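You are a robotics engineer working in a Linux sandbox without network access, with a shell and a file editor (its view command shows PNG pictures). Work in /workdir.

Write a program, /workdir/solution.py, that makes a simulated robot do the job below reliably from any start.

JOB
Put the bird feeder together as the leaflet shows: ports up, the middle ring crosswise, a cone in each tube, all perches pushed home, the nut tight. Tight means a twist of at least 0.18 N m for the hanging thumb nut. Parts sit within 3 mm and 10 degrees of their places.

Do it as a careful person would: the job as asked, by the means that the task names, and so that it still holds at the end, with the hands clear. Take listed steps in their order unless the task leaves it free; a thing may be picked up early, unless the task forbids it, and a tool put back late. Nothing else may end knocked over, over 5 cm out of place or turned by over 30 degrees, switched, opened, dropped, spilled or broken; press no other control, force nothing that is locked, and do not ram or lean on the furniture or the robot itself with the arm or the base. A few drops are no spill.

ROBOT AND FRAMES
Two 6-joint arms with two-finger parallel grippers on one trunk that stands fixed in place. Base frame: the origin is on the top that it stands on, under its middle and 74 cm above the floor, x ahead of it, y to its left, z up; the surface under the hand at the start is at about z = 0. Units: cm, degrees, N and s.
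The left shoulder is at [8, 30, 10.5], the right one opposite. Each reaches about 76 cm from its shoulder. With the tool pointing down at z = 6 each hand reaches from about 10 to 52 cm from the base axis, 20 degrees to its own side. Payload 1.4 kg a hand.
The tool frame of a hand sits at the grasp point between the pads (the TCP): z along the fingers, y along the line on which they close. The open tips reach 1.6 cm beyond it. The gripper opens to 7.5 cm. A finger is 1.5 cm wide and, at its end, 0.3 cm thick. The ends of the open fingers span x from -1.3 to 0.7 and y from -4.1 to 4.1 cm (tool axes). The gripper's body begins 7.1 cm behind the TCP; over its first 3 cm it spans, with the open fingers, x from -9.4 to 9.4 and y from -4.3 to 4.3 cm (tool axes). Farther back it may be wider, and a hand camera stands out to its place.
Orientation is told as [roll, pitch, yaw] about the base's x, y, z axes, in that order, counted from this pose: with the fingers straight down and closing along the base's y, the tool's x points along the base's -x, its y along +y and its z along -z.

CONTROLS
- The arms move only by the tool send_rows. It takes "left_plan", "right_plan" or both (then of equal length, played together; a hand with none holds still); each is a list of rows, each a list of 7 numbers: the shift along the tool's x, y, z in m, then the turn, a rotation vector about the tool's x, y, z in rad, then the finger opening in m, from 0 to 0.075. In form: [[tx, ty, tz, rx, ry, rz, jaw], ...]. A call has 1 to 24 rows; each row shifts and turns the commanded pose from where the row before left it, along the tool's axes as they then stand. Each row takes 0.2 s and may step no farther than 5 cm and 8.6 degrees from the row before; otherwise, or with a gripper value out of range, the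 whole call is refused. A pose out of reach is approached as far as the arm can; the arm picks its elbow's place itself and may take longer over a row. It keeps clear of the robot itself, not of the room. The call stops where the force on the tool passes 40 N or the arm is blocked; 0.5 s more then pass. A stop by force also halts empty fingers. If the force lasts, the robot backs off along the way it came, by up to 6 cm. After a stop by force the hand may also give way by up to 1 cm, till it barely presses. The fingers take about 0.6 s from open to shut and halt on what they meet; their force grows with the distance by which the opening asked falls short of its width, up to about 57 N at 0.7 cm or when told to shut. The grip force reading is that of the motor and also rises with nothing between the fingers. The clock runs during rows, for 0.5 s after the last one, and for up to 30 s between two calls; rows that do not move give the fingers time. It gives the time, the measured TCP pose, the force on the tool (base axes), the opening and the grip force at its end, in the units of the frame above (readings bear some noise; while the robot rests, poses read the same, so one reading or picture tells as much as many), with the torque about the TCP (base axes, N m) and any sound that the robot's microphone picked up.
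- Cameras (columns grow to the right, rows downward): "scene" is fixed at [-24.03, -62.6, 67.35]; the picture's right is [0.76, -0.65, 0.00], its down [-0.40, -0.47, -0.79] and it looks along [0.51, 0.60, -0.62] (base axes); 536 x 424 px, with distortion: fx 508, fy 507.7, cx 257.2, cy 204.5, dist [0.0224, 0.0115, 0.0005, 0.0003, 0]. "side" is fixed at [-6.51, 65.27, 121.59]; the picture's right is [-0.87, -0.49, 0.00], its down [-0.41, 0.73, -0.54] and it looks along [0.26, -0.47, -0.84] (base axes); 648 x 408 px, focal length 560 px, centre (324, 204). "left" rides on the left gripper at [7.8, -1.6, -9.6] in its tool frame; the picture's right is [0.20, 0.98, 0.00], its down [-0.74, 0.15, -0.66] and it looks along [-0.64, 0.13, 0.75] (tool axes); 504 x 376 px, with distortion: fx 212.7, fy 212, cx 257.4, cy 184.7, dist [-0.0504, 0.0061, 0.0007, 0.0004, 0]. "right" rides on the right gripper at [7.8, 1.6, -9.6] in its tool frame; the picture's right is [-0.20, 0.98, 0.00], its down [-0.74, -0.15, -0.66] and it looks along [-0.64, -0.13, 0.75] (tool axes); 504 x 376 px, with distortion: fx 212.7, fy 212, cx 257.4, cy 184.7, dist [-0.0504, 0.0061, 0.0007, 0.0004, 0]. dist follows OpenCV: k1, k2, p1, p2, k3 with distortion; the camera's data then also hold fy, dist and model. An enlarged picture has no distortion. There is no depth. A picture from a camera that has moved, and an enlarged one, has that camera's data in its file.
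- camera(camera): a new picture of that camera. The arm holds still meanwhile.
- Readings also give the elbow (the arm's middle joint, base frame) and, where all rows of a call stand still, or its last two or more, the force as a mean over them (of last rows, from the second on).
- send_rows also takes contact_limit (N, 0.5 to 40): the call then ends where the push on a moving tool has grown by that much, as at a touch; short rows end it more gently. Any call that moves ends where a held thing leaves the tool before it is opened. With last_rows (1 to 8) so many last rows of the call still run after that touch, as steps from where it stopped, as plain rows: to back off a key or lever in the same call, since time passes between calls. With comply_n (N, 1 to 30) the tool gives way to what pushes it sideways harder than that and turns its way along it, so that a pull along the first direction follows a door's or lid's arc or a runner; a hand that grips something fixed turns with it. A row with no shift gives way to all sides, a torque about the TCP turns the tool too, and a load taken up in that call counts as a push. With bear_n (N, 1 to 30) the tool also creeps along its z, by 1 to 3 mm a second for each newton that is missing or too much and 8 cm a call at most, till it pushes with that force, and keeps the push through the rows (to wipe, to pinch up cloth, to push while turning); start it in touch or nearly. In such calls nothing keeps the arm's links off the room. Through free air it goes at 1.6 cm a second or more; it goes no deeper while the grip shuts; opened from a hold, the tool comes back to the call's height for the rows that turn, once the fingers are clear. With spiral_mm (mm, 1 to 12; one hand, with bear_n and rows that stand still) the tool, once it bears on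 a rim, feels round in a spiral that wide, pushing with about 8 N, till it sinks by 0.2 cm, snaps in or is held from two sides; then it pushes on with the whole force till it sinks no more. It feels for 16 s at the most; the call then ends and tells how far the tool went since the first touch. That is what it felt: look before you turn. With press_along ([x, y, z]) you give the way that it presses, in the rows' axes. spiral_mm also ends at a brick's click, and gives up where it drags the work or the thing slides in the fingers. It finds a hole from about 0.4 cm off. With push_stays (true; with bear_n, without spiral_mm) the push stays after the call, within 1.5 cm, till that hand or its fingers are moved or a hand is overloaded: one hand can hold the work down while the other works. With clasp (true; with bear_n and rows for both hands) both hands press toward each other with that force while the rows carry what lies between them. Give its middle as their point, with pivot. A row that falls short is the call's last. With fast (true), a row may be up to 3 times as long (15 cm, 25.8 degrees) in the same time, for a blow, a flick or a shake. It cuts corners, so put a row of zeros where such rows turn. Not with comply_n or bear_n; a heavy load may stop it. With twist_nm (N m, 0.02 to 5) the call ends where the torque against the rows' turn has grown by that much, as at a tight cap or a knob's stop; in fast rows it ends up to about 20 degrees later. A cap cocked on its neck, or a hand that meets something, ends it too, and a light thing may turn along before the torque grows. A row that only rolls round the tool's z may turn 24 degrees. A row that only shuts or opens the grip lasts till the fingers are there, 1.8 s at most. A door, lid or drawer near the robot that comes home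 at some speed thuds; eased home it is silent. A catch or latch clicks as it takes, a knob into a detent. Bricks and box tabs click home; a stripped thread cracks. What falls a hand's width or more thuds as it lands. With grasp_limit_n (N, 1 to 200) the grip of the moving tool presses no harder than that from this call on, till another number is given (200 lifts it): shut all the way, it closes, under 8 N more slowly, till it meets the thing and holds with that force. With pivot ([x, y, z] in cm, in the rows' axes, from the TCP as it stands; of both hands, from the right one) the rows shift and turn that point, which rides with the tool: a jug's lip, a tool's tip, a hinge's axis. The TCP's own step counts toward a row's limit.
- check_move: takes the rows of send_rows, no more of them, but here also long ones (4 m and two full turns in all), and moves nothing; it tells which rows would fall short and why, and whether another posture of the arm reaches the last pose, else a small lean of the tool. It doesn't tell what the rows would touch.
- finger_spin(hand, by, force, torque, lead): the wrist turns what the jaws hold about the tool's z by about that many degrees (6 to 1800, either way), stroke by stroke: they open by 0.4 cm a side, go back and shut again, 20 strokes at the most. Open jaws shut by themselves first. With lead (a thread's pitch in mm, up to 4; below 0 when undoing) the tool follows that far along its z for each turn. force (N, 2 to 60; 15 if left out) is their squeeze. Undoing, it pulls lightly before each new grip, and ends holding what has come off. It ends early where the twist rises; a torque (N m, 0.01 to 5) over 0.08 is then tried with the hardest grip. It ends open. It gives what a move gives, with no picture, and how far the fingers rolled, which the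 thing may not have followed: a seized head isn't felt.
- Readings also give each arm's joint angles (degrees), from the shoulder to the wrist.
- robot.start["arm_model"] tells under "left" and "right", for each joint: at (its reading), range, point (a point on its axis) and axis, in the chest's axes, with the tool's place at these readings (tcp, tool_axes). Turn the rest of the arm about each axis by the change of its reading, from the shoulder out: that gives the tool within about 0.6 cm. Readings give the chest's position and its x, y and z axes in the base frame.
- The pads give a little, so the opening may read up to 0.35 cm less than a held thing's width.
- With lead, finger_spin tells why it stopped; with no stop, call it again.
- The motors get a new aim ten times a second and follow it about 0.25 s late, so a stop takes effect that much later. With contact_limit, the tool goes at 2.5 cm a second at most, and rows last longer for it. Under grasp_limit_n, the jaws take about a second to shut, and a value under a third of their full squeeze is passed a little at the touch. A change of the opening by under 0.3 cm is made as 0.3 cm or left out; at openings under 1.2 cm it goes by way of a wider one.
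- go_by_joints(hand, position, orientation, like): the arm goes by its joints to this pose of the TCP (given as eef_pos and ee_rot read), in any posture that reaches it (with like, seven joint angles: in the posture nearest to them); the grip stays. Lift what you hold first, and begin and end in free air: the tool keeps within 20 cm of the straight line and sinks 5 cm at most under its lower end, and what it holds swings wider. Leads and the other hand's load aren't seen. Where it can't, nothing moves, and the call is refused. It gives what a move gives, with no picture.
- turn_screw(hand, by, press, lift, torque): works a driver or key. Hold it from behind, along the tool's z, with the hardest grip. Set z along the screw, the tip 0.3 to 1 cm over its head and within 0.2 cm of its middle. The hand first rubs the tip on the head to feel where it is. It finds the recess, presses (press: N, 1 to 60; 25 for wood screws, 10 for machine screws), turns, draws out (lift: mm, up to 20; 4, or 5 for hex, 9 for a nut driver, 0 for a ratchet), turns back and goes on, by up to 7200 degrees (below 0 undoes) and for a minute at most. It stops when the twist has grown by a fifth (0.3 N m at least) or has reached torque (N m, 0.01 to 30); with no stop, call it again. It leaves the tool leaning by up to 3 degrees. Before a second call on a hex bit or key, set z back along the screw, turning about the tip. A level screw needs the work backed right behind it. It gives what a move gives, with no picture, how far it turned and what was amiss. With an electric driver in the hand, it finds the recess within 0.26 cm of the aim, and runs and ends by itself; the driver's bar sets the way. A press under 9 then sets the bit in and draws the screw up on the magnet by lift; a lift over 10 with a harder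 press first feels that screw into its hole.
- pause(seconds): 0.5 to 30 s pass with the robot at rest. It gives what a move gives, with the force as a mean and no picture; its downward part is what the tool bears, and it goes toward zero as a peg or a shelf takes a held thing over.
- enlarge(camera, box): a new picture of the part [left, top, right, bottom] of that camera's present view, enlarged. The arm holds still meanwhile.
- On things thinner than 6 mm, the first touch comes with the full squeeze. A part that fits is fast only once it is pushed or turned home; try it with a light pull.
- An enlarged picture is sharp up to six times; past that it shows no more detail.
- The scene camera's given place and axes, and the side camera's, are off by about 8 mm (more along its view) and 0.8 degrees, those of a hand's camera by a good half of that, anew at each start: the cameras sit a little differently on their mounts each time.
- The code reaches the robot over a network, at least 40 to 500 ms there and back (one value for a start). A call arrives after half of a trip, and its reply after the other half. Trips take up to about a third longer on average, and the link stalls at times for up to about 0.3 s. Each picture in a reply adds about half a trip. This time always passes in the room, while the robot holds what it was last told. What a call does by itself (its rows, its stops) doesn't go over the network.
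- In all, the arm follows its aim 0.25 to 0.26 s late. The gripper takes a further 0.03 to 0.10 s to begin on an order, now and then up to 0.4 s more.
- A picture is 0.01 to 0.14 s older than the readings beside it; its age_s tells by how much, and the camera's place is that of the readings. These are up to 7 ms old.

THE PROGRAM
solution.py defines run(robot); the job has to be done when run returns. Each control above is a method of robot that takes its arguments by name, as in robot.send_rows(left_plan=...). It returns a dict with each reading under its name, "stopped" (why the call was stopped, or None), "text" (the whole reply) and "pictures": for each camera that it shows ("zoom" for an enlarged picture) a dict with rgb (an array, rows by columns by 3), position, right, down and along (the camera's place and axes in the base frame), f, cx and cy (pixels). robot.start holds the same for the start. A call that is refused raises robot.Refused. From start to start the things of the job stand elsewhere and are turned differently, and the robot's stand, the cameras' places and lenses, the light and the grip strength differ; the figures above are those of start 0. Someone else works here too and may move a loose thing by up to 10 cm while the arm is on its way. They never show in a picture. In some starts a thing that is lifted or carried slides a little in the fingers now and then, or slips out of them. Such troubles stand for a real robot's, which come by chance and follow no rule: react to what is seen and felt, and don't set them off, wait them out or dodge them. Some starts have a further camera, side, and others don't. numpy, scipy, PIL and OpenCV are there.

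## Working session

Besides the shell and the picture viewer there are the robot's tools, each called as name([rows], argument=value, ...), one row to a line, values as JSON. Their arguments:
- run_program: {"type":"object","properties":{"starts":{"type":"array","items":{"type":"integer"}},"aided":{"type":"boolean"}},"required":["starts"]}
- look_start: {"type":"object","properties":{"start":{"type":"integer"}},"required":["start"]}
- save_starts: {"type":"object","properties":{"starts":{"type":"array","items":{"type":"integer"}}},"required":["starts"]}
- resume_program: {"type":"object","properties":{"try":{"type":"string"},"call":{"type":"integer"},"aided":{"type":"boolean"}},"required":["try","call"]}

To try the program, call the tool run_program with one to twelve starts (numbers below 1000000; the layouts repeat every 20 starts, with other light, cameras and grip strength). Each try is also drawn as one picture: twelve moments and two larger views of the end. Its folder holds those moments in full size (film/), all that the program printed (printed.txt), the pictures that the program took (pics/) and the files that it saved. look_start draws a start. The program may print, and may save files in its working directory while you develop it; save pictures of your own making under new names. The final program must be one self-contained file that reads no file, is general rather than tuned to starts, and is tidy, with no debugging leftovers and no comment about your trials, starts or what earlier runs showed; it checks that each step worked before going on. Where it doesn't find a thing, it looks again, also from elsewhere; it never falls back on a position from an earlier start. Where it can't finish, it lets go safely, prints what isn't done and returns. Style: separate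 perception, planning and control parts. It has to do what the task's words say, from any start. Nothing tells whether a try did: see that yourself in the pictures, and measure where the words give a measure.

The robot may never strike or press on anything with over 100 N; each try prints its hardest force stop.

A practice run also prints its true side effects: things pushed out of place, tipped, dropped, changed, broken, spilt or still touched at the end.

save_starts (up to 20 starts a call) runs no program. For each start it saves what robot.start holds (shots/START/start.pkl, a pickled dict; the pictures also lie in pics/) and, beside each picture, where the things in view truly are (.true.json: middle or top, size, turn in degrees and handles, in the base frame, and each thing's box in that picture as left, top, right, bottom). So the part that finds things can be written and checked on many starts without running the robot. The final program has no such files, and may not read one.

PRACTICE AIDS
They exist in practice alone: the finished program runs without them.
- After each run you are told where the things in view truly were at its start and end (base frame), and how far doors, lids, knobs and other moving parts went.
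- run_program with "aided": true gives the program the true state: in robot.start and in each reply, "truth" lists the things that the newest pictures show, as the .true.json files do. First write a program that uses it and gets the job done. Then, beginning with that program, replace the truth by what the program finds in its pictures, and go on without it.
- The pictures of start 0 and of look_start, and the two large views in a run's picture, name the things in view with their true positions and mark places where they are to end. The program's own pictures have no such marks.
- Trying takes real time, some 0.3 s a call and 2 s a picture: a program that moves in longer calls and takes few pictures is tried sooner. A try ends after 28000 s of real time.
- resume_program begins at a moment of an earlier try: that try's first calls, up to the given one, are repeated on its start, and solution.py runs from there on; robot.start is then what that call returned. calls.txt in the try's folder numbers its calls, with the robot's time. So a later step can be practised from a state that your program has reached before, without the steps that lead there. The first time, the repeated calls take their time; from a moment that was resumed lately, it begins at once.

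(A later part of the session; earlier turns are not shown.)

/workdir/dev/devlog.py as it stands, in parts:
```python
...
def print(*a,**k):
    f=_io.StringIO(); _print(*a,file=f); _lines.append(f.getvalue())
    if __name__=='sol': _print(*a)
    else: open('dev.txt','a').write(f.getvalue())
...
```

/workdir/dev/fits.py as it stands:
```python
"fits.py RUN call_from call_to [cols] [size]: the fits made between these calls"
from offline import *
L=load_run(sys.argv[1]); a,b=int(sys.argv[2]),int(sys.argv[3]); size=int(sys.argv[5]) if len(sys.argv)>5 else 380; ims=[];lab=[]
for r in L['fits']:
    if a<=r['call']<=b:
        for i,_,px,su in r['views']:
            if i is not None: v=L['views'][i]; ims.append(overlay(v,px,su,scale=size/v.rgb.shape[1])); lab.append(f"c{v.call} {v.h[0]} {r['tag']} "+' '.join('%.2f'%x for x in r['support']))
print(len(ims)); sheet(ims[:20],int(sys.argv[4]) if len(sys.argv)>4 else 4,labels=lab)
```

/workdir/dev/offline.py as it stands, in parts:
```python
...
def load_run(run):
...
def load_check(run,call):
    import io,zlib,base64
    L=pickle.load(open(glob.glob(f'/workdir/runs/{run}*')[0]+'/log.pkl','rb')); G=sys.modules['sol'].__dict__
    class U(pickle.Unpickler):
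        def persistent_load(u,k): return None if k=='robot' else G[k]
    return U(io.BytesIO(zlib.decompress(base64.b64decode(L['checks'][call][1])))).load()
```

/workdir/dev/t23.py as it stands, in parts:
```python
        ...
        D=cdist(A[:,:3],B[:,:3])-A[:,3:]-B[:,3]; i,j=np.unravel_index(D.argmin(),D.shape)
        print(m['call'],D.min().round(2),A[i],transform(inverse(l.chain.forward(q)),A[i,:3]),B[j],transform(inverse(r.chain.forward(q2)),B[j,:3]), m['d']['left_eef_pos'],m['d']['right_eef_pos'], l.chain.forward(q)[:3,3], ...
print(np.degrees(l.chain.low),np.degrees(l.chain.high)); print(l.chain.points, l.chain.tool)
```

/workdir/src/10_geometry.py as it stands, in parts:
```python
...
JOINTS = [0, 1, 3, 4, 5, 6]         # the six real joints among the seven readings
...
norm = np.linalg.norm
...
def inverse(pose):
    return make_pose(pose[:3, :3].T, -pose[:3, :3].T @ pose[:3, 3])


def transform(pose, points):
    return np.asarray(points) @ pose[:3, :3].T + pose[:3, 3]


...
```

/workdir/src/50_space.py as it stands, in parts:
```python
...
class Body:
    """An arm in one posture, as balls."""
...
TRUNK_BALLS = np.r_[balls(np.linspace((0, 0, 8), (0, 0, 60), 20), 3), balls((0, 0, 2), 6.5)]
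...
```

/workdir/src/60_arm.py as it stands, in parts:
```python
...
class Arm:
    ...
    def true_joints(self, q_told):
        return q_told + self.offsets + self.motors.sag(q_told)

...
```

run_program(starts=[0,2,3,5], aided=true)

```text
start 0: the program ran to its end; ended at 535 s after 383 calls; force stops 0; side effects: bf ring1 is still touched; bf perch5 is still touched; picture: runs/018_start0/film.png
truly, at the start (base frame, cm): bird feeder base middle [31.0, -3.0, 12.4], turned -90.0 degrees; port ring middle [44.1, 35.0, 1.9], turned -90.0 degrees; yellow seed cone middle [44.1, 17.4, 1.7], turned -90.0 degrees; clear seed tube middle [44.1, 24.8, 2.3], turned -90.0 degrees; wooden perch middle [30.4, -27.3, 2.0], turned -90.0 degrees; wooden perch middle [30.4, -39.7, 2.0], turned -90.0 degrees; port ring middle [34.1, 35.0, 1.9], turned -90.0 degrees; yellow seed cone middle [34.1, 17.4, 1.7], turned -90.0 degrees; clear seed tube middle [34.1, 24.8, 2.3], turned -90.0 degrees; wooden perch middle [25.4, -27.3, 2.0], turned -90.0 degrees; wooden perch middle [25.4, -39.7, 2.0], turned -90.0 degrees; port ring middle [24.1, 35.0, 1.9], turned -90.0 degrees; yellow seed cone middle [24.1, 17.4, 1.7], turned -90.0 degrees; clear seed tube middle [24.1, 24.8, 2.3], turned -90.0 degrees; wooden perch middle [20.4, -27.3, 2.0], turned -90.0 degrees; wooden perch middle [20.4, -39.7, 2.0], turned -90.0 degrees
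truly, at the end (base frame, cm): bird feeder base middle [32.1, -3.5, 12.4], turned -94.0 degrees; port ring middle [44.1, 35.0, 1.9], turned -90.0 degrees; yellow seed cone middle [44.1, 17.4, 1.7], turned -90.0 degrees; clear seed tube middle [44.1, 24.8, 2.3], turned -90.0 degrees; wooden perch middle [30.4, -27.3, 2.0], turned -91.0 degrees; wooden perch middle [38.1, -4.0, 2.9], turned -5.0 degrees; port ring middle [22.6, -23.4, 11.2], turned 0.0 degrees; yellow seed cone middle [34.1, 17.4, 1.7], turned -90.0 degrees; clear seed tube middle [34.1, 24.8, 2.3], turned -90.0 degrees; wooden perch middle [25.4, -27.3, 2.0], turned -91.0 degrees; wooden perch middle [26.1, -3.0, 2.9], turned 175.0 degrees; port ring middle [32.1, -3.5, 3.5], turned -4.0 degrees; yellow seed cone middle [32.1, -3.5, 5.7], turned -169.0 degrees; clear seed tube middle [32.1, -3.5, 6.7], turned -167.0 degrees; wooden perch middle [20.4, -27.3, 2.0], turned -91.0 degrees; wooden perch middle [26.6, -23.9, 15.7], turned 0.0 degrees
== call 329 step5 t=457 real 775
 
    raise Trouble(f"the {lead.name} arm was stopped: {stop}")
<run_path>.Trouble: the right arm was stopped: out of reach

real 907 cpu 109 calls 383 pics 154

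start 2: the program ran to its end; ended at 220 s after 101 calls; force stops 0; side effects: bf ring1 is still touched; bf perch5 is still touched; picture: runs/018_start2/film.png
truly, at the start (base frame, cm): bird feeder base middle [26.0, -8.0, 12.4], turned -90.0 degrees; port ring middle [38.4, 31.2, 1.9], turned -88.0 degrees; yellow seed cone middle [38.9, 13.6, 1.7], turned -88.0 degrees; clear seed tube middle [38.7, 21.0, 2.3], turned -88.0 degrees; wooden perch middle [26.6, -32.3, 2.0], turned -90.0 degrees; wooden perch middle [26.6, -44.7, 2.0], turned -90.0 degrees; port ring middle [28.4, 31.0, 1.9], turned -88.0 degrees; yellow seed cone middle [28.9, 13.4, 1.7], turned -88.0 degrees; clear seed tube middle [28.7, 20.8, 2.3], turned -88.0 degrees; wooden perch middle [21.6, -32.3, 2.0], turned -90.0 degrees; wooden perch middle [21.6, -44.7, 2.0], turned -90.0 degrees; port ring middle [18.4, 30.7, 1.9], turned -88.0 degrees; yellow seed cone middle [18.9, 13.1, 1.7], turned -88.0 degrees; clear seed tube middle [18.7, 20.5, 2.3], turned -88.0 degrees; wooden perch middle [16.6, -32.3, 2.0], turned -90.0 degrees; wooden perch middle [16.6, -44.7, 2.0], turned -90.0 degrees
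truly, at the end (base frame, cm): bird feeder base middle [24.9, -15.0, 12.4], turned -90.0 degrees; port ring middle [38.4, 31.2, 1.9], turned -88.0 degrees; yellow seed cone middle [38.9, 13.6, 1.7], turned -88.0 degrees; clear seed tube middle [38.7, 21.0, 2.3], turned -88.0 degrees; wooden perch middle [26.6, -32.3, 2.0], turned -90.0 degrees; wooden perch middle [26.6, -44.7, 2.0], turned -90.0 degrees; port ring middle [25.4, 14.9, 10.7], turned -167.0 degrees; yellow seed cone middle [28.9, 13.4, 1.7], turned -88.0 degrees; clear seed tube middle [28.7, 20.8, 2.3], turned -88.0 degrees; wooden perch middle [21.6, -32.3, 2.0], turned -90.0 degrees; wooden perch middle [21.6, -44.7, 2.0], turned -90.0 degrees; port ring middle [18.4, 30.7, 1.9], turned -88.0 degrees; yellow seed cone middle [18.9, 13.1, 1.7], turned -88.0 degrees; clear seed tube middle [18.7, 20.5, 2.3], turned -88.0 degrees; wooden perch middle [16.6, -32.3, 2.0], turned -90.0 degrees; wooden perch middle [16.7, -44.8, 6.5], turned -90.0 degrees
== call 81 step2 t=178 real 253
  line 1590, in go
    raise Trouble(f"no free way for the {arm.name} arm")
<run_path>.Trouble: no free way for the right arm

real 321 cpu 75 calls 101 pics 47

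start 3: the program ran to its end; ended at 356 s after 206 calls; force stops 0; side effects: bf cone2 is still touched; picture: runs/018_start3/film.png
truly, at the start (base frame, cm): bird feeder base middle [26.0, -3.0, 12.4], turned -90.0 degrees; port ring middle [38.4, 35.8, 1.9], turned -88.0 degrees; yellow seed cone middle [38.9, 18.2, 1.7], turned -88.0 degrees; clear seed tube middle [38.7, 25.6, 2.3], turned -88.0 degrees; wooden perch middle [26.6, -27.3, 2.0], turned -90.0 degrees; wooden perch middle [26.6, -39.7, 2.0], turned -90.0 degrees; port ring middle [28.5, 35.5, 1.9], turned -88.0 degrees; yellow seed cone middle [28.9, 17.9, 1.7], turned -88.0 degrees; clear seed tube middle [28.7, 25.3, 2.3], turned -88.0 degrees; wooden perch middle [21.6, -27.3, 2.0], turned -90.0 degrees; wooden perch middle [21.6, -39.7, 2.0], turned -90.0 degrees; port ring middle [18.5, 35.2, 1.9], turned -88.0 degrees; yellow seed cone middle [18.9, 17.6, 1.7], turned -88.0 degrees; clear seed tube middle [18.7, 25.0, 2.3], turned -88.0 degrees; wooden perch middle [16.6, -27.3, 2.0], turned -90.0 degrees; wooden perch middle [16.6, -39.7, 2.0], turned -90.0 degrees
truly, at the end (base frame, cm): bird feeder base middle [26.1, -2.9, 12.4], turned -90.0 degrees; port ring middle [38.4, 35.8, 1.9], turned -88.0 degrees; yellow seed cone middle [38.9, 18.2, 1.7], turned -88.0 degrees; clear seed tube middle [38.7, 25.6, 2.3], turned -88.0 degrees; wooden perch middle [26.4, -27.3, 2.0], turned -90.0 degrees; port ring middle [26.1, -2.9, 3.5], turned -2.0 degrees; yellow seed cone middle [28.9, 17.9, 1.7], turned -88.0 degrees; clear seed tube middle [28.7, 25.3, 2.3], turned -88.0 degrees; wooden perch middle [21.4, -27.3, 2.0], turned -90.0 degrees; wooden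 perch middle [20.1, -2.8, 3.0], turned 179.0 degrees; port ring middle [18.5, 35.2, 1.9], turned -88.0 degrees; yellow seed cone middle [19.1, 17.5, 6.1], turned -89.0 degrees; clear seed tube middle [18.7, 25.0, 2.3], turned -88.0 degrees; wooden perch middle [16.4, -27.2, 2.0], turned -90.0 degrees; wooden perch middle [16.3, -39.6, 2.0], turned -90.0 degrees; copper hood middle [37.8, -28.1, 2.2], turned -90.0 degrees
== call 197 step3 t=339 real 550
  line 1590, in go
    raise Trouble(f"no free way for the {arm.name} arm")
<run_path>.Trouble: no free way for the right arm

real 574 cpu 96 calls 206 pics 84

start 5: the program ran to its end; ended at 222 s after 98 calls; force stops 0; side effects: bf perch1 is still touched; bf ring1 is still touched; picture: runs/018_start5/film.png
truly, at the start (base frame, cm): bird feeder base middle [26.0, -3.0, 12.4], turned -90.0 degrees; port ring middle [39.5, 34.7, 1.9], turned -90.0 degrees; yellow seed cone middle [39.5, 17.1, 1.7], turned -90.0 degrees; clear seed tube middle [39.5, 24.5, 2.3], turned -90.0 degrees; wooden perch middle [26.6, -27.3, 2.0], turned -90.0 degrees; wooden perch middle [26.6, -39.7, 2.0], turned -90.0 degrees; port ring middle [29.5, 34.7, 1.9], turned -90.0 degrees; yellow seed cone middle [29.5, 17.1, 1.7], turned -90.0 degrees; clear seed tube middle [29.5, 24.5, 2.3], turned -90.0 degrees; wooden perch middle [21.6, -27.3, 2.0], turned -90.0 degrees; wooden perch middle [21.6, -39.7, 2.0], turned -90.0 degrees; port ring middle [19.5, 34.7, 1.9], turned -90.0 degrees; yellow seed cone middle [19.5, 17.1, 1.7], turned -90.0 degrees; clear seed tube middle [19.5, 24.5, 2.3], turned -90.0 degrees; wooden perch middle [16.6, -27.3, 2.0], turned -90.0 degrees; wooden perch middle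 [16.6, -39.7, 2.0], turned -90.0 degrees
truly, at the end (base frame, cm): bird feeder base middle [26.0, -3.0, 12.4], turned -90.0 degrees; port ring middle [39.5, 34.7, 1.9], turned -90.0 degrees; yellow seed cone middle [39.5, 17.1, 1.7], turned -90.0 degrees; clear seed tube middle [39.5, 24.5, 2.3], turned -90.0 degrees; wooden perch middle [26.6, -27.3, 2.0], turned -90.0 degrees; wooden perch middle [26.5, -39.6, 6.5], turned -90.0 degrees; port ring middle [25.0, 16.4, 9.7], turned -174.0 degrees; yellow seed cone middle [29.5, 17.1, 1.7], turned -90.0 degrees; clear seed tube middle [29.5, 24.5, 2.3], turned -90.0 degrees; wooden perch middle [21.6, -27.3, 2.0], turned -90.0 degrees; wooden perch middle [21.6, -39.7, 2.0], turned -90.0 degrees; port ring middle [19.5, 34.7, 1.9], turned -90.0 degrees; yellow seed cone middle [19.5, 17.1, 1.7], turned -90.0 degrees; clear seed tube middle [19.5, 24.5, 2.3], turned -90.0 degrees; wooden perch middle [16.6, -27.3, 2.0], turned -90.0 degrees; wooden perch middle [16.6, -39.7, 2.0], turned -90.0 degrees
== call 77 step2 t=176 real 241
 , line 1590, in go
    raise Trouble(f"no free way for the {arm.name} arm")
<run_path>.Trouble: no free way for the right arm

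real 308 cpu 66 calls 98 pics 46
```

```bash
cd /workdir; cut -c1-200 runs/018_start0/dev.txt | grep -v "^  File\|^    [a-z~ ]*[~^]" | head -190
```

```text
dish 0.8560551
cal 208 0.041 [0.08 0.02 0.03 0.02 0.05 0.05] 
   [-0.35  0.3  -0.26  1.91  0.1   4.93] [-1.19  0.09  1.13] [-0.11 -0.36 -0.04] [ 0.96  0.69 -0.17] 
   [-0.3  -0.09 -0.05 -4.28 -3.24  2.88] [-0.39 -0.02 -0.18] [ 0.28 -0.55  0.03] [-0.96 -0.69  0.17]
dish 0.8730236
  base [31.23 -2.59 -0.3 ] 0.47
leaflet 2242 1945 [56.55 -9.72  0.  ] [0.5  0.02 0.86] -14.010566496664223 17.66775526742177
  seek roof 0.80/0.94(42.5 -27.8 1.92)
  seek ring 0.58/0.89(44.0 35.7 1.82) 0.56/0.82(24.0 35.5 1.96) 0.51/0.79(34.0 35.6 1.91)
  seek cone 0.77/0.57(24.1 17.8 1.57) 0.75/0.55(44.3 18.0 1.44) 0.73/0.51(34.2 17.9 1.55) 0.33/0.29(39.5 -41.1 1.73) 0.27/0.00(24.4 59.6 1.35)
  seek perch 0.87/0.79(31.0 -39.6 1.80) 0.85/0.78(25.9 -27.1 1.90) 0.84/0.82(26.0 -39.7 1.83) 0.83/0.78(20.9 -27.2 1.82) 0.82/0.77(31.0 -27.1 1.90) 0.77/0.70(21.0 -39.7 1.81) 0.62/0.33(55.9 8.1 1.43) 
  seek nut 0.75/0.60(39.1 -41.2 1.05) 0.31/0.00(24.2 59.0 0.62) 0.18/0.11(37.1 56.3 0.84)
  seek washer 0.75/0.82(23.9 -43.3 0.65) 0.33/0.00(34.5 -59.2 0.41) 0.30/0.00(27.9 58.8 0.46)
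  seek tube 0.49/1.00(24.0 25.3 2.21) 0.44/1.00(34.1 25.3 2.11) 0.42/1.00(44.2 25.4 2.16) 0.22/1.00(28.9 -40.7 2.25) 0.18/1.00(23.1 -39.8 2.33)
level [-0.23  0.09] 0.01 [ 0.12 -0.02  0.04  0.1   0.08 -0.06 -0.11 -0.04 -0.02  0.04 -0.01 -0.06  0.06 -0.05  0.07  0.   -0.03 -0.09 -0.01]
   lost []
== call 64 step1 t=96 real 167
   climb lookout [0.7 0.7 0.7 0.7] [  5.   7.  -1. -45.  50. -21.  -3.  26.]
   climb lookout [0.7 0.7 0.7 0.7] [ -5.   5.   3.  28.  49.  23. -17.  27.]
   climb lookout [0.7 0.7 0.7 0.7] [-3. -4. -6. 50. 36. 24.  3. 31.]
   yaw [(-60, 0.53), (-1, 0.65), (-1, 0.65), (-1, 0.65), (0, 0.65), (16, 0.59)]
== call 76 step2 t=141 real 211
   lying ring [-0.06 -0.02  0.01  0.    0.    0.04] 0.60/0.88
   held ring [-0.06 -0.03 -0.08  0.09 -0.23  0.21] 0.63/0.84 5.66
   lying perch [-0.1   0.04  0.   -0.    0.   -0.12] 0.95/0.84
   held perch [ 0.06  0.02 -0.04  0.37  0.77  0.45] 0.76/0.48 0.68
   held ring [-0.   -0.   -0.    0.04 -0.04  0.  ] 0.63/0.81 5.62
   climb meeting [0.74 0.79 0.91 0.91] [ 43.   7.   8. -65.  51. -77.   4.]
   held ring [-0.    0.    0.01  0.05  0.07  0.26] 0.63/0.48 5.62
      relate [ 0.   -0.24 -0.12] 0.92 [0.8  0.64] [ 0.03  0.04 -0.05  0.11 -0.8  -0.27]
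   rel [ 0.02 -0.16  1.4 ] [-0.98  0.39]
      relate [ 0.24 -0.24  0.  ] 0.83 [0.81 0.61] [-0.03 -0.02  0.03  0.12 -0.1   0.09]
   rel [ 0.08 -0.06 -0.21] [-1.08 -0.27]
      relate [ 0.    0.12 -0.24] 0.67 [0.67 0.64] [-0.05 -0.37  0.47  0.42  5.26  4.25]
   rel [-0.31 -0.01 -1.22] [ 6.69 -0.49]
      relate [ 0.12  0.24 -0.24] 0.69 [0.63 0.63] [-0.17 -0.36  0.47  0.63  4.91  4.42]
   rel [-0.3  -0.03 -1.13] [5.99 0.57]
      relate [ 0.24  0.   -0.24] 0.78 [0.7  0.65] [-0.19 -0.01  0.05  0.2  -0.13  0.22]
   rel [ 0.02 -0.01 -1.38] [-0.04  0.19]
   lying perch [-0.14  0.12  0.   -0.   -0.   -0.3 ] 0.95/0.78
   held perch [-0.05  0.03 -0.04  0.06  0.35  0.09] 0.79/0.50 0.68
   held ring [ 0.01 -0.01 -0.02  0.03 -0.07 -0.14] 0.62/0.45 5.62
   climb meeting [0.66 0.39 0.55 0.52] [  25.   16.   14.  -45.   46. -112.  -35.]
   held ring [-0.    0.01  0.01 -0.1   0.01  0.13] 0.62/0.48 5.62
      relate [0.12 0.24 0.  ] 1.12 [0.72 0.6 ] [-0.05  0.03 -0.    0.07  0.18  0.2 ]
   rel [0.01 0.08 1.03] [ 0.11 -0.67]
      relate [-0.12  0.12  0.  ] 1.13 [0.61 0.58] [ 0.   -0.01 -0.01 -0.13  0.07 -0.52]
   rel [ 0.1   0.01 -0.13] [-0.35 -1.59]
      relate [ 0.36  0.   -0.12] 1.14 [0.72 0.59] [ 0.    0.01 -0.   -0.01  0.13 -0.03]
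   rel [-0.08 -0.09  0.75] [-0.2 -1.1]
      relate [-0.12  0.12  0.  ] 1.12 [0.62 0.59] [ 0.01 -0.02 -0.01 -0.18 -0.08 -0.34]
   rel [ 0.07  0.01 -0.17] [0.26 0.24]
      relate [0.24 0.12 0.  ] 1.11 [0.71 0.57] [-0.03  0.03  0.01 -0.09 -0.04  0.  ]
   rel [0.04 0.01 0.77] [-0.04  0.69]
      relate [-0.12  0.12  0.  ] 0.88 [0.62 0.58] [ 0.02 -0.03 -0.   -0.04 -0.01  0.21]
   rel [-0.03  0.03 -0.34] [-0.49  0.24]
      relate [ 0.36  0.   -0.12] 0.76 [0.57 0.58] [ 0.05 -0.07 -0.   -0.3  -0.14 -0.81]
   rel [-0.02  0.03 -1.42] [ 0.5  -0.05]
   ways 21 0.8812707168511262 right -0.613523180194008
   staging 900 24 1.248935973309038
   climb sidestep [1.42 1.47 1.4  1.39] [-0. -0. -1.  0.  0. -0.]
   held ring [-0.01 -0.    0.02  0.1  -0.04  0.06] 0.59/0.40 5.62
   regrasp left 0.4 -0.6135231801940151
   lying ring [-0.18 -0.49  0.01 -0.26 -0.07  1.18] 0.46/0.32
   held ring [ 0.06 -0.03 -0.46  1.04 -0.21  0.53] 0.60/0.24 5.51
   climb lookout [0.7 0.7 0.7 0.7] [-5. -5.  5.  4. 52. -6. 22. 20.]
   climb sidestep [1.82 1.6  1.58 1.63] [-0. -0.  0. -0. -0.  0.]
   lying base [ 0.04 -0.12  0.   -0.04 -0.15  0.36] 0.67/0.72
   held ring [-0.    0.03  0.03 -0.77  0.19 -0.  ] 0.61/0.30 5.51
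      relate [-0.12 -0.12  0.  ] 1.12 [0.63 0.74] [-0.01 -0.   -0.    0.01  0.13 -0.12]
   rel [-0.05 -0.1  25.81] [ 0.38 -0.27]
      relate [ 0.   -0.12 -0.12] 1.15 [0.63 0.74] [-0.   -0.   -0.    0.01  0.02 -0.16]
   rel [ 0.07  0.01 25.04] [ 0.12 -0.23]
      relate [0.84 0.24 0.  ] 0.98 [0.62 0.77] [ 0.   -0.    0.01 -0.22 -0.01  0.25]
   rel [ 0.15 -0.24 23.19] [0.05 0.05]
      relate [ 0.   -0.12 -0.12] 0.91 [0.6  0.64] [-0.05  0.04  0.   -0.    0.14 -0.57]
   rel [-0.02  0.02  3.23] [0.05 0.13]
      relate [ 0.   -0.24 -0.12] 0.8 [0.52 0.76] [-0.   -0.01 -0.   -0.15 -0.09 -0.05]
   rel [-0.04  0.03  2.01] [-0.15  0.59]
   seated [-0.17  0.2   1.92] [ 2.11 -1.15] 1 [0.24 0.44]
   lying base [ 0.57 -0.64  0.01  0.07 -0.07 -0.39] 0.68/0.71
   TRUE [(' base', [31.6, -3.7, 12.4], -90.0, 0), (' ring', [31.6, -3.7, 3.5], -1.0, 0)]
== call 237 step3 t=370 real 622
   ways 37 0.9990392301457487 left -54
   regrasp left 0.66 -54
   lying cone [ 0.46  0.23  0.02 -0.05  0.03  2.26] 0.63/0.73
   held cone [ 0.13 -0.03 -0.5  -0.55  0.14 -0.77] 0.89/0.55 1.79
   lying base [-0.09  0.1   0.01  0.05 -0.07 -0.61] 0.65/0.69
   held cone [ 0.01 -0.01 -0.03 -0.5   0.04 -0.38] 0.86/0.64 1.79
      relate [-0.12 -0.12  0.  ] 1.21 [0.81 0.76] [ 0.03 -0.04 -0.01  0.08 -0.12  0.21]
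   rel [-0.09 -0.12 25.81] [-0.06 -0.07]
      relate [-0.12 -0.12  0.  ] 1.22 [0.81 0.76] [-0.    0.    0.    0.04 -0.08  0.14]
   rel [-0.02  0.12 25.21] [-0.06 -0.07]
      relate [-0.12 -0.12  0.  ] 1.11 [0.82 0.73] [-0.01  0.01  0.    0.02 -0.01  0.06]
   rel [-0.01  0.06 23.89] [-0.03 -0.19]
      relate [ 0.    0.   -0.12] 1.41 [0.86 0.61] [-0.03  0.03 -0.    0.78  0.83 -0.11]
   rel [ 0.03 -0.05  5.84] [ 0.63 -0.37]
      relate [-0.36  0.   -0.12] 0.74 [0.45 0.48] [ 0.21 -0.31  0.21  2.49  1.21 -0.06]
   rel [-0.19 -0.24  4.64] [ 1.14 -2.29]
   seated [ 0.06 -0.03  4.4 ] [ 0.25 -0.08] 1 [0.74 0.6 ]
   lying base [ 0.19 -0.19  0.    0.   -0.05 -4.93] 0.54/0.58
   TRUE [(' base', [31.8, -3.9, 12.4], -91.0, 0), (' ring', [31.8, -3.8, 3.5], -1.0, 0), (' cone', [31.8, -3.9, 5.7], -166.0, 0)]
== call 273 step4 t=407 real 675
   ways 36 0.9989544452612388 left -54
   regrasp left 0.84 -54
   lying tube [ 0.52  0.3   0.03 -0.   -0.19 -2.1 ] 0.68/0.99
   held tube [ 0.18  0.   -0.44  0.72  0.81  0.53] 0.72/0.99 4.94
   lying base [-0.01  0.02  0.01  0.01 -0.09 -0.28] 0.66/0.60
   held tube [ 0.2  -0.05  0.23  1.19 -1.78  0.  ] 0.70/0.99 4.9
      relate [-0.12  0.    0.  ] 0.92 [0.61 0.73] [-0.01  0.01 -0.01  0.23 -0.07  0.24]
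   rel [-0.02  0.02 25.68] [-0.21 -0.36]
      relate [-0.24  0.    0.  ] 0.92 [0.59 0.69] [ 0.   -0.01 -0.    0.11 -0.11  0.08]
   rel [-0.08  0.   25.19] [-0.01 -0.3 ]
      relate [-0.12  0.   -0.12] 0.97 [0.6  0.73] [-0.    0.01  0.   -0.1   0.02 -0.22]
   rel [ 0.03  0.03 23.88] [-0.16  0.03]
      relate [ 0.12  0.12 -0.12] 1.03 [0.58 0.56] [-0.    0.02  0.   -0.05 -0.01 -0.16]
   rel [ 0.5  -0.54  6.32] [-1.59  1.81]
      relate [ 0.24  0.12 -0.12] 0.94 [0.62 0.57] [-0.09  0.11  0.   -0.79 -0.63 -0.13]
   rel [ 0.06 -0.09  4.74] [-1.14  1.5 ]
      relate [ 0.    0.36 -0.36] 0.81 [0.63 0.32] [ 0.2  -0.28 -0.01  0.38  0.42 -0.15]
   rel [-0.25  0.02  5.  ] [ 0.98 -0.66]
      relate [ 0.12  0.24 -0.24] 0.93 [0.6  0.46] [-0.05  0.06  0.01 -0.43 -0.39 -0.06]
   rel [ 0.09 -0.19  4.84] [-0.78  0.93]
      relate [ 0.24  0.36 -0.48] 0.84 [0.63 0.36] [ 0.06 -0.06 -0.01  0.04  0.22 -0.29]
   rel [-0.18 -0.02  5.1 ] [ 0.68 -0.46]
      relate [ 0.12  0.36 -0.24] 0.83 [0.62 0.39] [-0.04  0.04 -0.01  0.14 -0.09  0.16]
   rel [ 0.06 -0.22  4.81] [-0.26  0.3 ]
      relate [ 0.24  0.24 -0.36] 0.82 [0.64 0.42] [-0.04  0.05 -0.03  0.01  0.19 -0.19]
   rel [-0.24  0.04  5.37] [ 0.67 -0.67]
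      relate [ 0.    0.   -0.24] 0.78 [0.58 0.4 ] [-0.    0.01  0.01  0.19 -0.27  0.62]
   rel [-0.01 -0.13  4.81] [-0.6   0.06]
   seated [-0.2  -0.18  4.27] [2.75 0.47] 3 [0.19 0.46]
   lying base [ 0.32  0.33  0.   -0.03 -0.06 -2.86] 0.58/0.49
   TRUE [(' base', [32.1, -3.5, 12.4], -94.0, 0), (' ring', [32.1, -3.5, 3.5], -4.0, 0), (' cone', [32.1, -3.5, 5.7], -169.0, 0), (' tube', [32.1, -3.5, 6.7], -167.0, 2)]
== call 329 step5 t=457 real 775
   lying ring [ 0.03 -0.12  0.    0.   -0.01  0.65] 0.62/0.86
   held ring [ 0.02 -0.02 -0.09 -0.18 -0.19  0.35] 0.65/0.83 5.66
   lying perch [-0.12  0.12  0.   -0.   -0.   -0.23] 0.95/0.82
   held perch [ 0.03  0.05 -0.02  0.16  0.41 -0.19] 0.77/0.49 0.68
   held ring [ 0.   -0.   -0.01  0.03 -0.03 -0.01] 0.63/0.84 5.62
   climb meeting [0.82 0.87 0.82 0.76] [ 23. -23.  13.   2.  78. -39.   3.]
   held ring [-0.    0.    0.01 -0.03 -0.04  0.26] 0.58/0.29 5.62
      relate [0.12 0.36 0.36] 0.94 [0.79 0.59] [-0.01  0.01  0.    0.05  0.01  0.3 ]
   rel [0.07 0.46 1.38] [0.54 0.62]
      relate [0.   0.36 0.24] 1.04 [0.8  0.59] [-0.04 -0.02  0.02  0.06  0.11  0.22]
   rel [0.02 0.04 0.87] [0.24 0.14]
      relate [0.36 0.24 0.36] 0.87 [0.73 0.58] [-0.05 -0.02  0.02  0.01  0.29  0.33]
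   rel [ 0.02 -0.02 -0.23] [-0.62  0.57]
      relate [0.   0.36 0.24] 0.76 [0.69 0.6 ] [ 0.09  0.03  0.01 -0.05  0.26 -0.11]
   rel [ 0.37 -0.09 -1.27] [ 0.15 -0.52]
      relate [0.24 0.36 0.12] 0.72 [0.74 0.63] [-0.14 -0.06  0.07 -0.02  0.26  0.22]
   rel [ 0.39 -0.1  -1.26] [-0.28 -0.09]
   [383] right right hand out of reach, approached as far as the arm can: row 1 (row 1: the arm would meet the robot's body; short by 1.4 cm and 3.0 degrees)
Traceback (most recent call last):
<run_path>.Trouble: the right arm was stopped: out of reach

real 907 cpu 109 calls 383 pics 154
```

```bash
cd /workdir; for s in 2 3 5; do echo "--- $s"; cut -c1-170 runs/018_start$s/dev.txt | grep -v "^  File\|^    [a-z~ ]*[~^]\|relate\|seek" | tail -22; done; cd dev; python3 fits.py 018_start0 298 312 4 380
```

```text
--- 2
   climb lookout [0.7 0.7 0.7 0.7] [ 2.  5.  1.  6. 57.  5. 27. 29.]
   climb lookout [0.7  0.62 0.7  0.57] [  1.  -2.  -3.   1.  42.  -2. -37.  27.]
   yaw [(-48, 0.15), (-37, 0.14), (-1, 0.19), (5, 0.19), (5, 0.19), (30, 0.2)]
== call 81 step2 t=178 real 253
   lying ring [-0.01  0.1  -0.   -0.02 -0.08  0.2 ] 0.58/0.92
   held ring [ 0.08 -0.03 -0.06  0.31 -0.42 -0.19] 0.63/0.88 5.68
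   lying perch [-0.16  0.02  0.01 -0.02  0.   -0.08] 0.93/0.80
   held perch [ 0.1   0.02 -0.09  0.21  0.31  0.16] 0.81/0.42 0.69
   held ring [-0.   -0.    0.    0.09  0.   -0.11] 0.61/0.88 5.64
   climb meeting [ 0.58  0.65  0.42 -0.06] [  26.   15.   11.  -50.   22. -100.  -14.]
   held ring [ 0.    0.   -0.01 -0.09 -0.02 -0.16] 0.63/0.74 5.64
Traceback (most recent call last):
<run_path>.Trouble: no free way for the right arm

real 321 cpu 75 calls 101 pics 47
--- 3
== call 197 step3 t=339 real 550
   ways 37 0.999390427727258 right 54
   regrasp right 0.73 54
   climb sidestep [1.75 1.66 1.72 1.71] [ 0. -0. -0. -0.  0. -0.]
   lying cone [-0.12 -0.01  0.08 -0.07  0.02 -0.05] 0.71/0.58
   held cone [-0.05 -0.04 -0.14  0.18  0.05  0.3 ] 0.87/0.50 1.8
   climb lookout [0.7 0.7 0.7 0.7] [-7.  5.  4.  8. 44. -9. -7. 20.]
   climb sidestep [1.65 1.55 1.52 1.55] [-0. -0. -0. -0.  0.  0.]
Traceback (most recent call last):
<run_path>.Trouble: no free way for the right arm

real 574 cpu 96 calls 206 pics 84
--- 5
   climb lookout [0.7 0.7 0.7 0.7] [ -4.   2.  -2. -13.  44. -12.  22.  24.]
   climb lookout [0.69 0.7  0.7  0.7 ] [  1.  -3.  -3.  -3.  36.  -6. -36.  26.]
   yaw [(-62, 0.47), (-2, 0.63), (-1, 0.72), (-1, 0.73), (0, 0.72), (1, 0.71)]
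== call 77 step2 t=176 real 241
   lying ring [-0.05  0.11  0.02  0.07 -0.01 -0.07] 0.64/0.92
   held ring [ 0.09 -0.02 -0.19 -0.1  -0.28 -0.26] 0.70/0.85 5.67
   lying perch [-0.35  0.33 -0.   -0.01 -0.01  0.27] 0.82/0.78
   held perch [-0.   -0.1   0.21 -0.47  2.21  0.34] 0.83/0.54 0.68
   held ring [ 0.01 -0.   -0.    0.04  0.12  0.03] 0.66/0.85 5.62
   climb meeting [0.48 0.53 0.48 0.01] [  26.   17.   10.  -73.    6. -116.    4.]
   held ring [-0.    0.   -0.01 -0.09 -0.11  0.  ] 0.69/0.61 5.62
Traceback (most recent call last):
<run_path>.Trouble: no free way for the right arm

real 308 cpu 66 calls 98 pics 46
8
```

View /workdir/dev/m.png

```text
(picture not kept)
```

```bash
cd /workdir/dev; cat > t26.py <<'E'
from offline import *
L=load_run('018_start0'); b=load_check('018_start0',329); l,r=b.arms
for m in L['moves'][-3:]:
    q=r.true_joints(np.radians(m['d']['right_joint angles'])[JOINTS]); B=Body(r,q,.7)
    for nm,A,C in (('hand-upper',B.hand,B.upper),('all-trunk',B.all[:-12],TRUNK_BALLS),('hand-fore',B.hand[:-2],B.fore)):
        D=cdist(A[:,:3],C[:,:3])-A[:,3:]-C[:,3]; i,j=np.unravel_index(D.argmin(),D.shape)
        print(m['call'],nm,D.min().round(2),A[i],transform(inverse(B.tool),A[i,:3]),C[j])
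    print(np.degrees(q), m['d']['right_force'],m['d']['left_force'])
for m in L['moves']:
    if 100<m['call']<135: print(m['call'],m['h'],m['d']['right_force'],m['d']['left_force'],round(norm(m['d']['right_force'])))
E
python3 t26.py; python3 fits.py 018_start0 104 135 4 380
```

```text
381 hand-upper 4.23 [ 14.77 -26.99  18.45   1.6 ] [ 7.95  1.7  -9.56] [  6.86 -30.64  10.74   5.8 ]
381 all-trunk 23.18 [ -9.07 -30.86  31.8    6.  ] [ 17.09   9.58 -34.37] [ 0.    0.   32.63  3.  ]
381 hand-fore 0.89 [ 19.59 -30.92  32.16   3.4 ] [ -4.4  -0.  -18. ] [ 12.11 -30.48  36.57   4.4 ]
[  1.   -36.15 129.26  47.88  66.22  -4.62] [8.3, -3.4, 10.8] [-7.7, 1.7, -15.4]
382 hand-upper 3.45 [ 14.24 -27.    17.81   1.6 ] [ 7.95  1.7  -9.56] [  6.86 -30.67  10.74   5.8 ]
382 all-trunk 23.16 [ -9.65 -30.65  31.34   6.  ] [ 16.9   10.2  -34.35] [ 0.    0.   32.63  3.  ]
382 hand-fore 0.94 [ 19.06 -31.19  31.44   3.4 ] [ -4.4  -0.  -18. ] [ 11.57 -30.6   35.89   4.4 ]
[  0.1  -37.75 131.46  47.28  64.62  -4.72] [12.2, 1.2, 16.5] [-7.8, -7.9, -16.5]
383 hand-upper 3.34 [ 14.2  -26.92  17.63   1.6 ] [ 7.95  1.7  -9.56] [  6.86 -30.66  10.74   5.8 ]
383 all-trunk 23.25 [  0.79 -30.64  34.95   4.4 ] [  6.45   7.68 -30.9 ] [ 0.    0.   35.37  3.  ]
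383 hand-fore 0.96 [ 18.94 -31.15  31.28   3.4 ] [ -4.4   0.  -18. ] [ 11.4  -30.58  35.71   4.4 ]
[  0.3  -38.25 132.06  46.68  64.52  -4.52] [12.1, 1.1, 19.9] [-16.0, 5.8, -26.0]
103 right [8.2, 2.3, 0.7] [-3.8, 0.7, -0.4] 9
104 right [-3.9, -1.2, -1.9] [-2.5, 1.8, -1.0] 5
105 right [-4.5, -2.5, -1.3] [-3.1, 1.0, -0.6] 5
106 right [8.3, 2.8, 0.0] [-3.6, -0.1, -0.8] 9
107 right [8.3, 0.3, 1.5] [-4.1, 2.4, -2.9] 8
110 right [8.0, -2.0, 1.8] [-0.9, 2.9, -2.0] 8
111 right [14.0, -0.7, 3.7] [-9.1, 4.6, -4.9] 14
112 right [18.2, -4.6, 3.4] [-6.1, 5.3, -3.4] 19
113 right [12.3, -9.6, 1.8] [-14.9, 7.0, -6.4] 16
114 right [9.5, -1.9, 2.5] [0.6, 3.3, -1.1] 10
115 right [8.1, 3.7, 2.2] [4.5, -0.5, -1.2] 9
118 right [11.8, 0.9, 2.4] [-2.0, 2.3, -2.7] 12
119 right [13.3, -5.1, 3.8] [-16.5, 7.5, -6.6] 15
120 right [9.6, -11.4, 1.4] [-6.3, 6.5, -3.2] 15
121 right [22.4, -7.4, 6.7] [-27.6, 10.3, -9.2] 25
122 right [3.0, -5.7, 2.7] [-17.3, 4.6, -5.1] 7
123 right [-9.0, -4.0, -2.2] [-1.4, 0.5, -2.0] 10
126 right [8.6, -2.5, 3.8] [-7.3, 4.1, -4.8] 10
127 right [12.0, -6.1, 4.9] [-19.9, 7.6, -8.6] 14
128 right [19.8, -8.7, 4.9] [-7.1, 7.1, -4.1] 22
129 right [22.0, -11.1, 3.9] [-11.9, 9.0, -5.3] 25
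130 right [5.0, -5.7, 1.9] [-2.2, 5.0, -1.3] 8
131 right [5.6, 2.4, 1.5] [0.4, 1.2, -0.3] 6
134 right [3.8, 2.1, 0.8] [0.2, 0.4, 0.1] 4
8
```

View /workdir/dev/m.png

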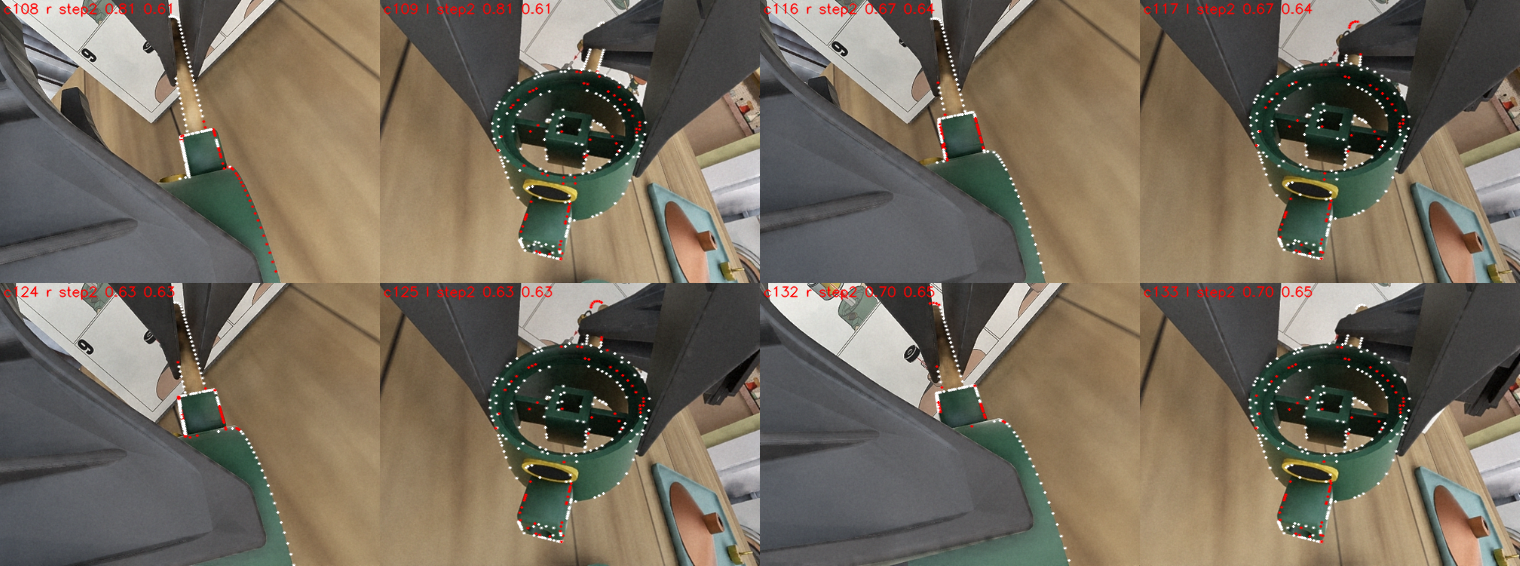

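```bash
cd /workdir/dev; cat > moved.py <<'E'
"moved.py RUN word: when did things move"
from offline import *
L=load_run(sys.argv[1]); last=None
for m in L['moves']:
    T=[t for t in m['d'].get('truth') or [] if sys.argv[2] in t['name']]
    if T and (last is None or norm(np.subtract(T[0]['centre'],last))>float(sys.argv[3]) if len(sys.argv)>3 else 1):
        last=T[0]['centre']; print(m['call'],m['d']['time_s'],last,T[0]['yaw'],T[0]['tilt'],m['h'],m['d']['left_eef_pos'],m['d']['right_eef_pos'])
E
python3 moved.py 018_start2 base 0.3; python3 moved.py 018_start0 base 0.15 | head -20; cat > t27.py <<'E'
from offline import *
for run in ('018_start0','018_start3'):
  L=load_run(run); out=[]
  for v in L['views']:
    R=[t['centre'] for t in v.truth or [] if 'ring' in t['name'] and t['centre'][2]>4]; P=[t['centre'] for t in v.truth or [] if 'perch' in t['name']]
    d=[round(7.5-float(np.sqrt(max(np.sum(np.subtract(r,p)**2)-.57**2,0))),2) for r in R for p in P if norm(np.subtract(r,p))<10]
    if d and v.h=='left': out.append((v.call,d))
  print(out)
E
python3 t27.py; grep -v "relate\|seek" ../runs/018_start3/dev.txt | sed -n 14,62p | cut -c1-120
```

```text
3 8.0 [26.0, -8.0, 12.4] -90.0 0 left [28.3, 21.05, 15.1] [20.34, -51.96, 13.13]
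64 113.4 [24.9, -15.0, 12.4] -90.0 0 right [32.82, 13.77, 12.61] [15.1, -13.01, 22.8]
3 7.9 [31.0, -3.0, 12.4] -90.0 0 left [33.62, 13.22, 12.51] [39.7, -29.76, 13.17]
226 364.4 [31.3, -3.3, 12.4] -90.0 0 left [30.8, -3.67, 7.11] [22.98, -13.9, 18.13]
229 366.1 [31.6, -3.7, 12.4] -90.0 0 left [31.09, -4.07, 6.74] [22.98, -13.9, 18.13]
262 401.5 [31.8, -3.8, 12.4] -91.0 0 left [31.53, -4.19, 9.78] [22.77, -13.84, 18.24]
297 438.5 [31.9, -4.1, 12.5] -91.0 1 left [31.91, -4.64, 10.87] [22.68, -13.85, 18.06]
301 441.1 [32.0, -4.2, 12.4] -90.0 1 left [31.55, -4.55, 9.32] [22.67, -13.85, 18.06]
304 442.7 [32.1, -4.1, 12.5] -91.0 2 left [31.6, -4.11, 9.8] [22.67, -13.85, 18.06]
307 444.1 [32.2, -3.9, 12.5] -93.0 1 left [31.69, -3.9, 9.76] [22.67, -13.85, 18.06]
314 448.3 [32.2, -3.7, 12.5] -94.0 1 left [31.6, -3.81, 9.89] [22.67, -13.85, 18.06]
326 456.7 [32.1, -3.5, 12.4] -94.0 0 left [28.71, 0.03, 12.46] [22.67, -13.85, 18.06]
[(102, [-1.3]), (109, [0.27]), (117, [1.41]), (125, [1.42]), (133, [1.42]), (145, [1.42]), (147, [1.53]), (153, [1.49, -1.0]), (160, [1.47, 0.27]), (164, [1.41, -0.75]), (170, [1.53, 0.19]), (174, [1.44, -0.71]), (179, [1.53, 0.36]), (187, [1.44, 1.41]), (194, [1.45, 1.45]), (205, [1.42, 1.49]), (211, [1.39, 1.51]), (214, [1.39, 1.5]), (218, [1.4, 1.5]), (223, [1.49, 1.4]), (227, [1.5, 1.4]), (354, [-1.42]), (357, [-0.92]), (363, [0.21]), (371, [1.49]), (379, [1.43])]
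[(101, [-1.55]), (108, [0.35]), (116, [1.43]), (127, [1.42]), (129, [1.48]), (135, [1.48, -1.21]), (139, [1.48, -0.64]), (145, [1.48, 0.27]), (153, [1.38, 1.49]), (157, [1.38, 1.47]), (172, [1.46, 1.51]), (177, [1.5, 1.41]), (180, [1.4, 1.5]), (184, [1.49, 1.41]), (188, [1.5, 1.39])]
   climb lookout [0.7  0.7  0.7  0.64] [  1.  -5.  -3.  -5.  39.  -9. -38.  26.]
   yaw [(-48, 0.43), (-44, 0.48), (-2, 0.77), (-2, 0.77), (-1, 0.68), (44, 0.52)]
== call 75 step2 t=149 real 226
   lying ring [ 0.07 -0.03  0.01  0.04 -0.01  0.58] 0.67/0.86
   held ring [ 0.05  0.01 -0.11  0.06  0.04  0.03] 0.65/0.88 5.66
   lying perch [-0.11  0.18 -0.01  0.01  0.   -0.04] 0.94/0.84
   held perch [-0.04 -0.02 -0.01  0.11  1.1  -0.22] 0.80/0.52 0.68
   held ring [-0.    0.   -0.01 -0.07 -0.06  0.01] 0.65/0.87 5.62
   climb meeting [0.8  0.86 0.88 0.86] [ 39.  10.  12. -23.  66. -31.   2.]
   held ring [-0.01  0.    0.01  0.11 -0.07 -0.02] 0.65/0.26 5.62
   rel [ 0.28 -0.09  1.49] [-0.49  0.37]
   rel [ 0.   -0.03 -0.39] [-0.37  0.07]
   rel [-0.03 -0.02 -1.39] [-0.34 -0.48]
   lying perch [-0.28  0.11 -0.01  0.01  0.   -0.39] 0.93/0.78
   held perch [ 0.02 -0.02  0.03 -0.23  1.55 -0.24] 0.84/0.49 0.68
   held ring [-0.   -0.01  0.   -0.03  0.09  0.22] 0.65/0.25 5.62
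   climb meeting [0.74 0.62 0.79 0.66] [  23.   15.   11.  -59.   40. -110.   -0.]
   held ring [ 0.01 -0.01 -0.02  0.16 -0.06  0.12] 0.63/0.63 5.62
   rel [0.34 0.05 1.21] [-0.95 -0.07]
   rel [0.03 0.11 0.68] [ 0.16 -0.36]
   rel [ 0.01 -0.02 -0.3 ] [-0.58 -0.38]
   rel [-0.02 -0.02 -1.38] [-0.56 -0.49]
   ways 19 0.8611168463994407 right -1.937585945250973
   staging 1078 24 1.1998244539256118
   held ring [-0.01  0.01  0.01 -0.12  0.17 -0.07] 0.63/0.47 5.62
   regrasp right 0.46 -1.937585945250973
   climb sidestep [1.64 1.67 1.43 1.47] [-0. -0.  0. -0.  1. -0.]
   lying ring [-0.03  0.02  0.07  0.17 -0.06 -0.24] 0.57/0.40
   held ring [ 0.05 -0.04 -0.16 -0.19  0.2  -0.06] 0.64/0.21 5.65
   climb lookout [0.7  0.7  0.7  0.68] [ -4.   1.   5. -11.  52.  18. -15.  22.]
   lying base [-0.15  0.04  0.01 -0.12  0.05  2.67] 0.70/0.74
   held ring [-0.01  0.01  0.    0.41 -0.26  0.49] 0.59/0.41 5.65
   rel [-0.01  0.07 25.66] [0.4  0.68]
   rel [-0.07 -0.08 25.23] [0.16 0.34]
   rel [-0.06  0.06 23.14] [0.17 0.31]
   rel [-0.04 -0.06  3.08] [-0.08  0.06]
   rel [0.01 0.01 2.01] [-0.12  0.08]
   seated [0.02 0.01 1.98] [0.02 0.04] -1 [0.61 0.75]
   lying base [ 0.12  0.06  0.   -0.06 -0.01  0.02] 0.63/0.61
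   TRUE [(' base', [26.1, -2.9, 12.4], -90.0, 0), (' ring', [26.1, -2.9, 3.5], -2.0, 0)]
== call 197 step3 t=339 real 550
   ways 37 0.999390427727258 right 54
   regrasp right 0.73 54
   climb sidestep [1.75 1.66 1.72 1.71] [ 0. -0. -0. -0.  0. -0.]
   lying cone [-0.12 -0.01  0.08 -0.07  0.02 -0.05] 0.71/0.58
   held cone [-0.05 -0.04 -0.14  0.18  0.05  0.3 ] 0.87/0.50 1.8
   climb lookout [0.7 0.7 0.7 0.7] [-7.  5.  4.  8. 44. -9. -7. 20.]
   climb sidestep [1.65 1.55 1.52 1.55] [-0. -0. -0. -0.  0.  0.]
Traceback (most recent call last):
```

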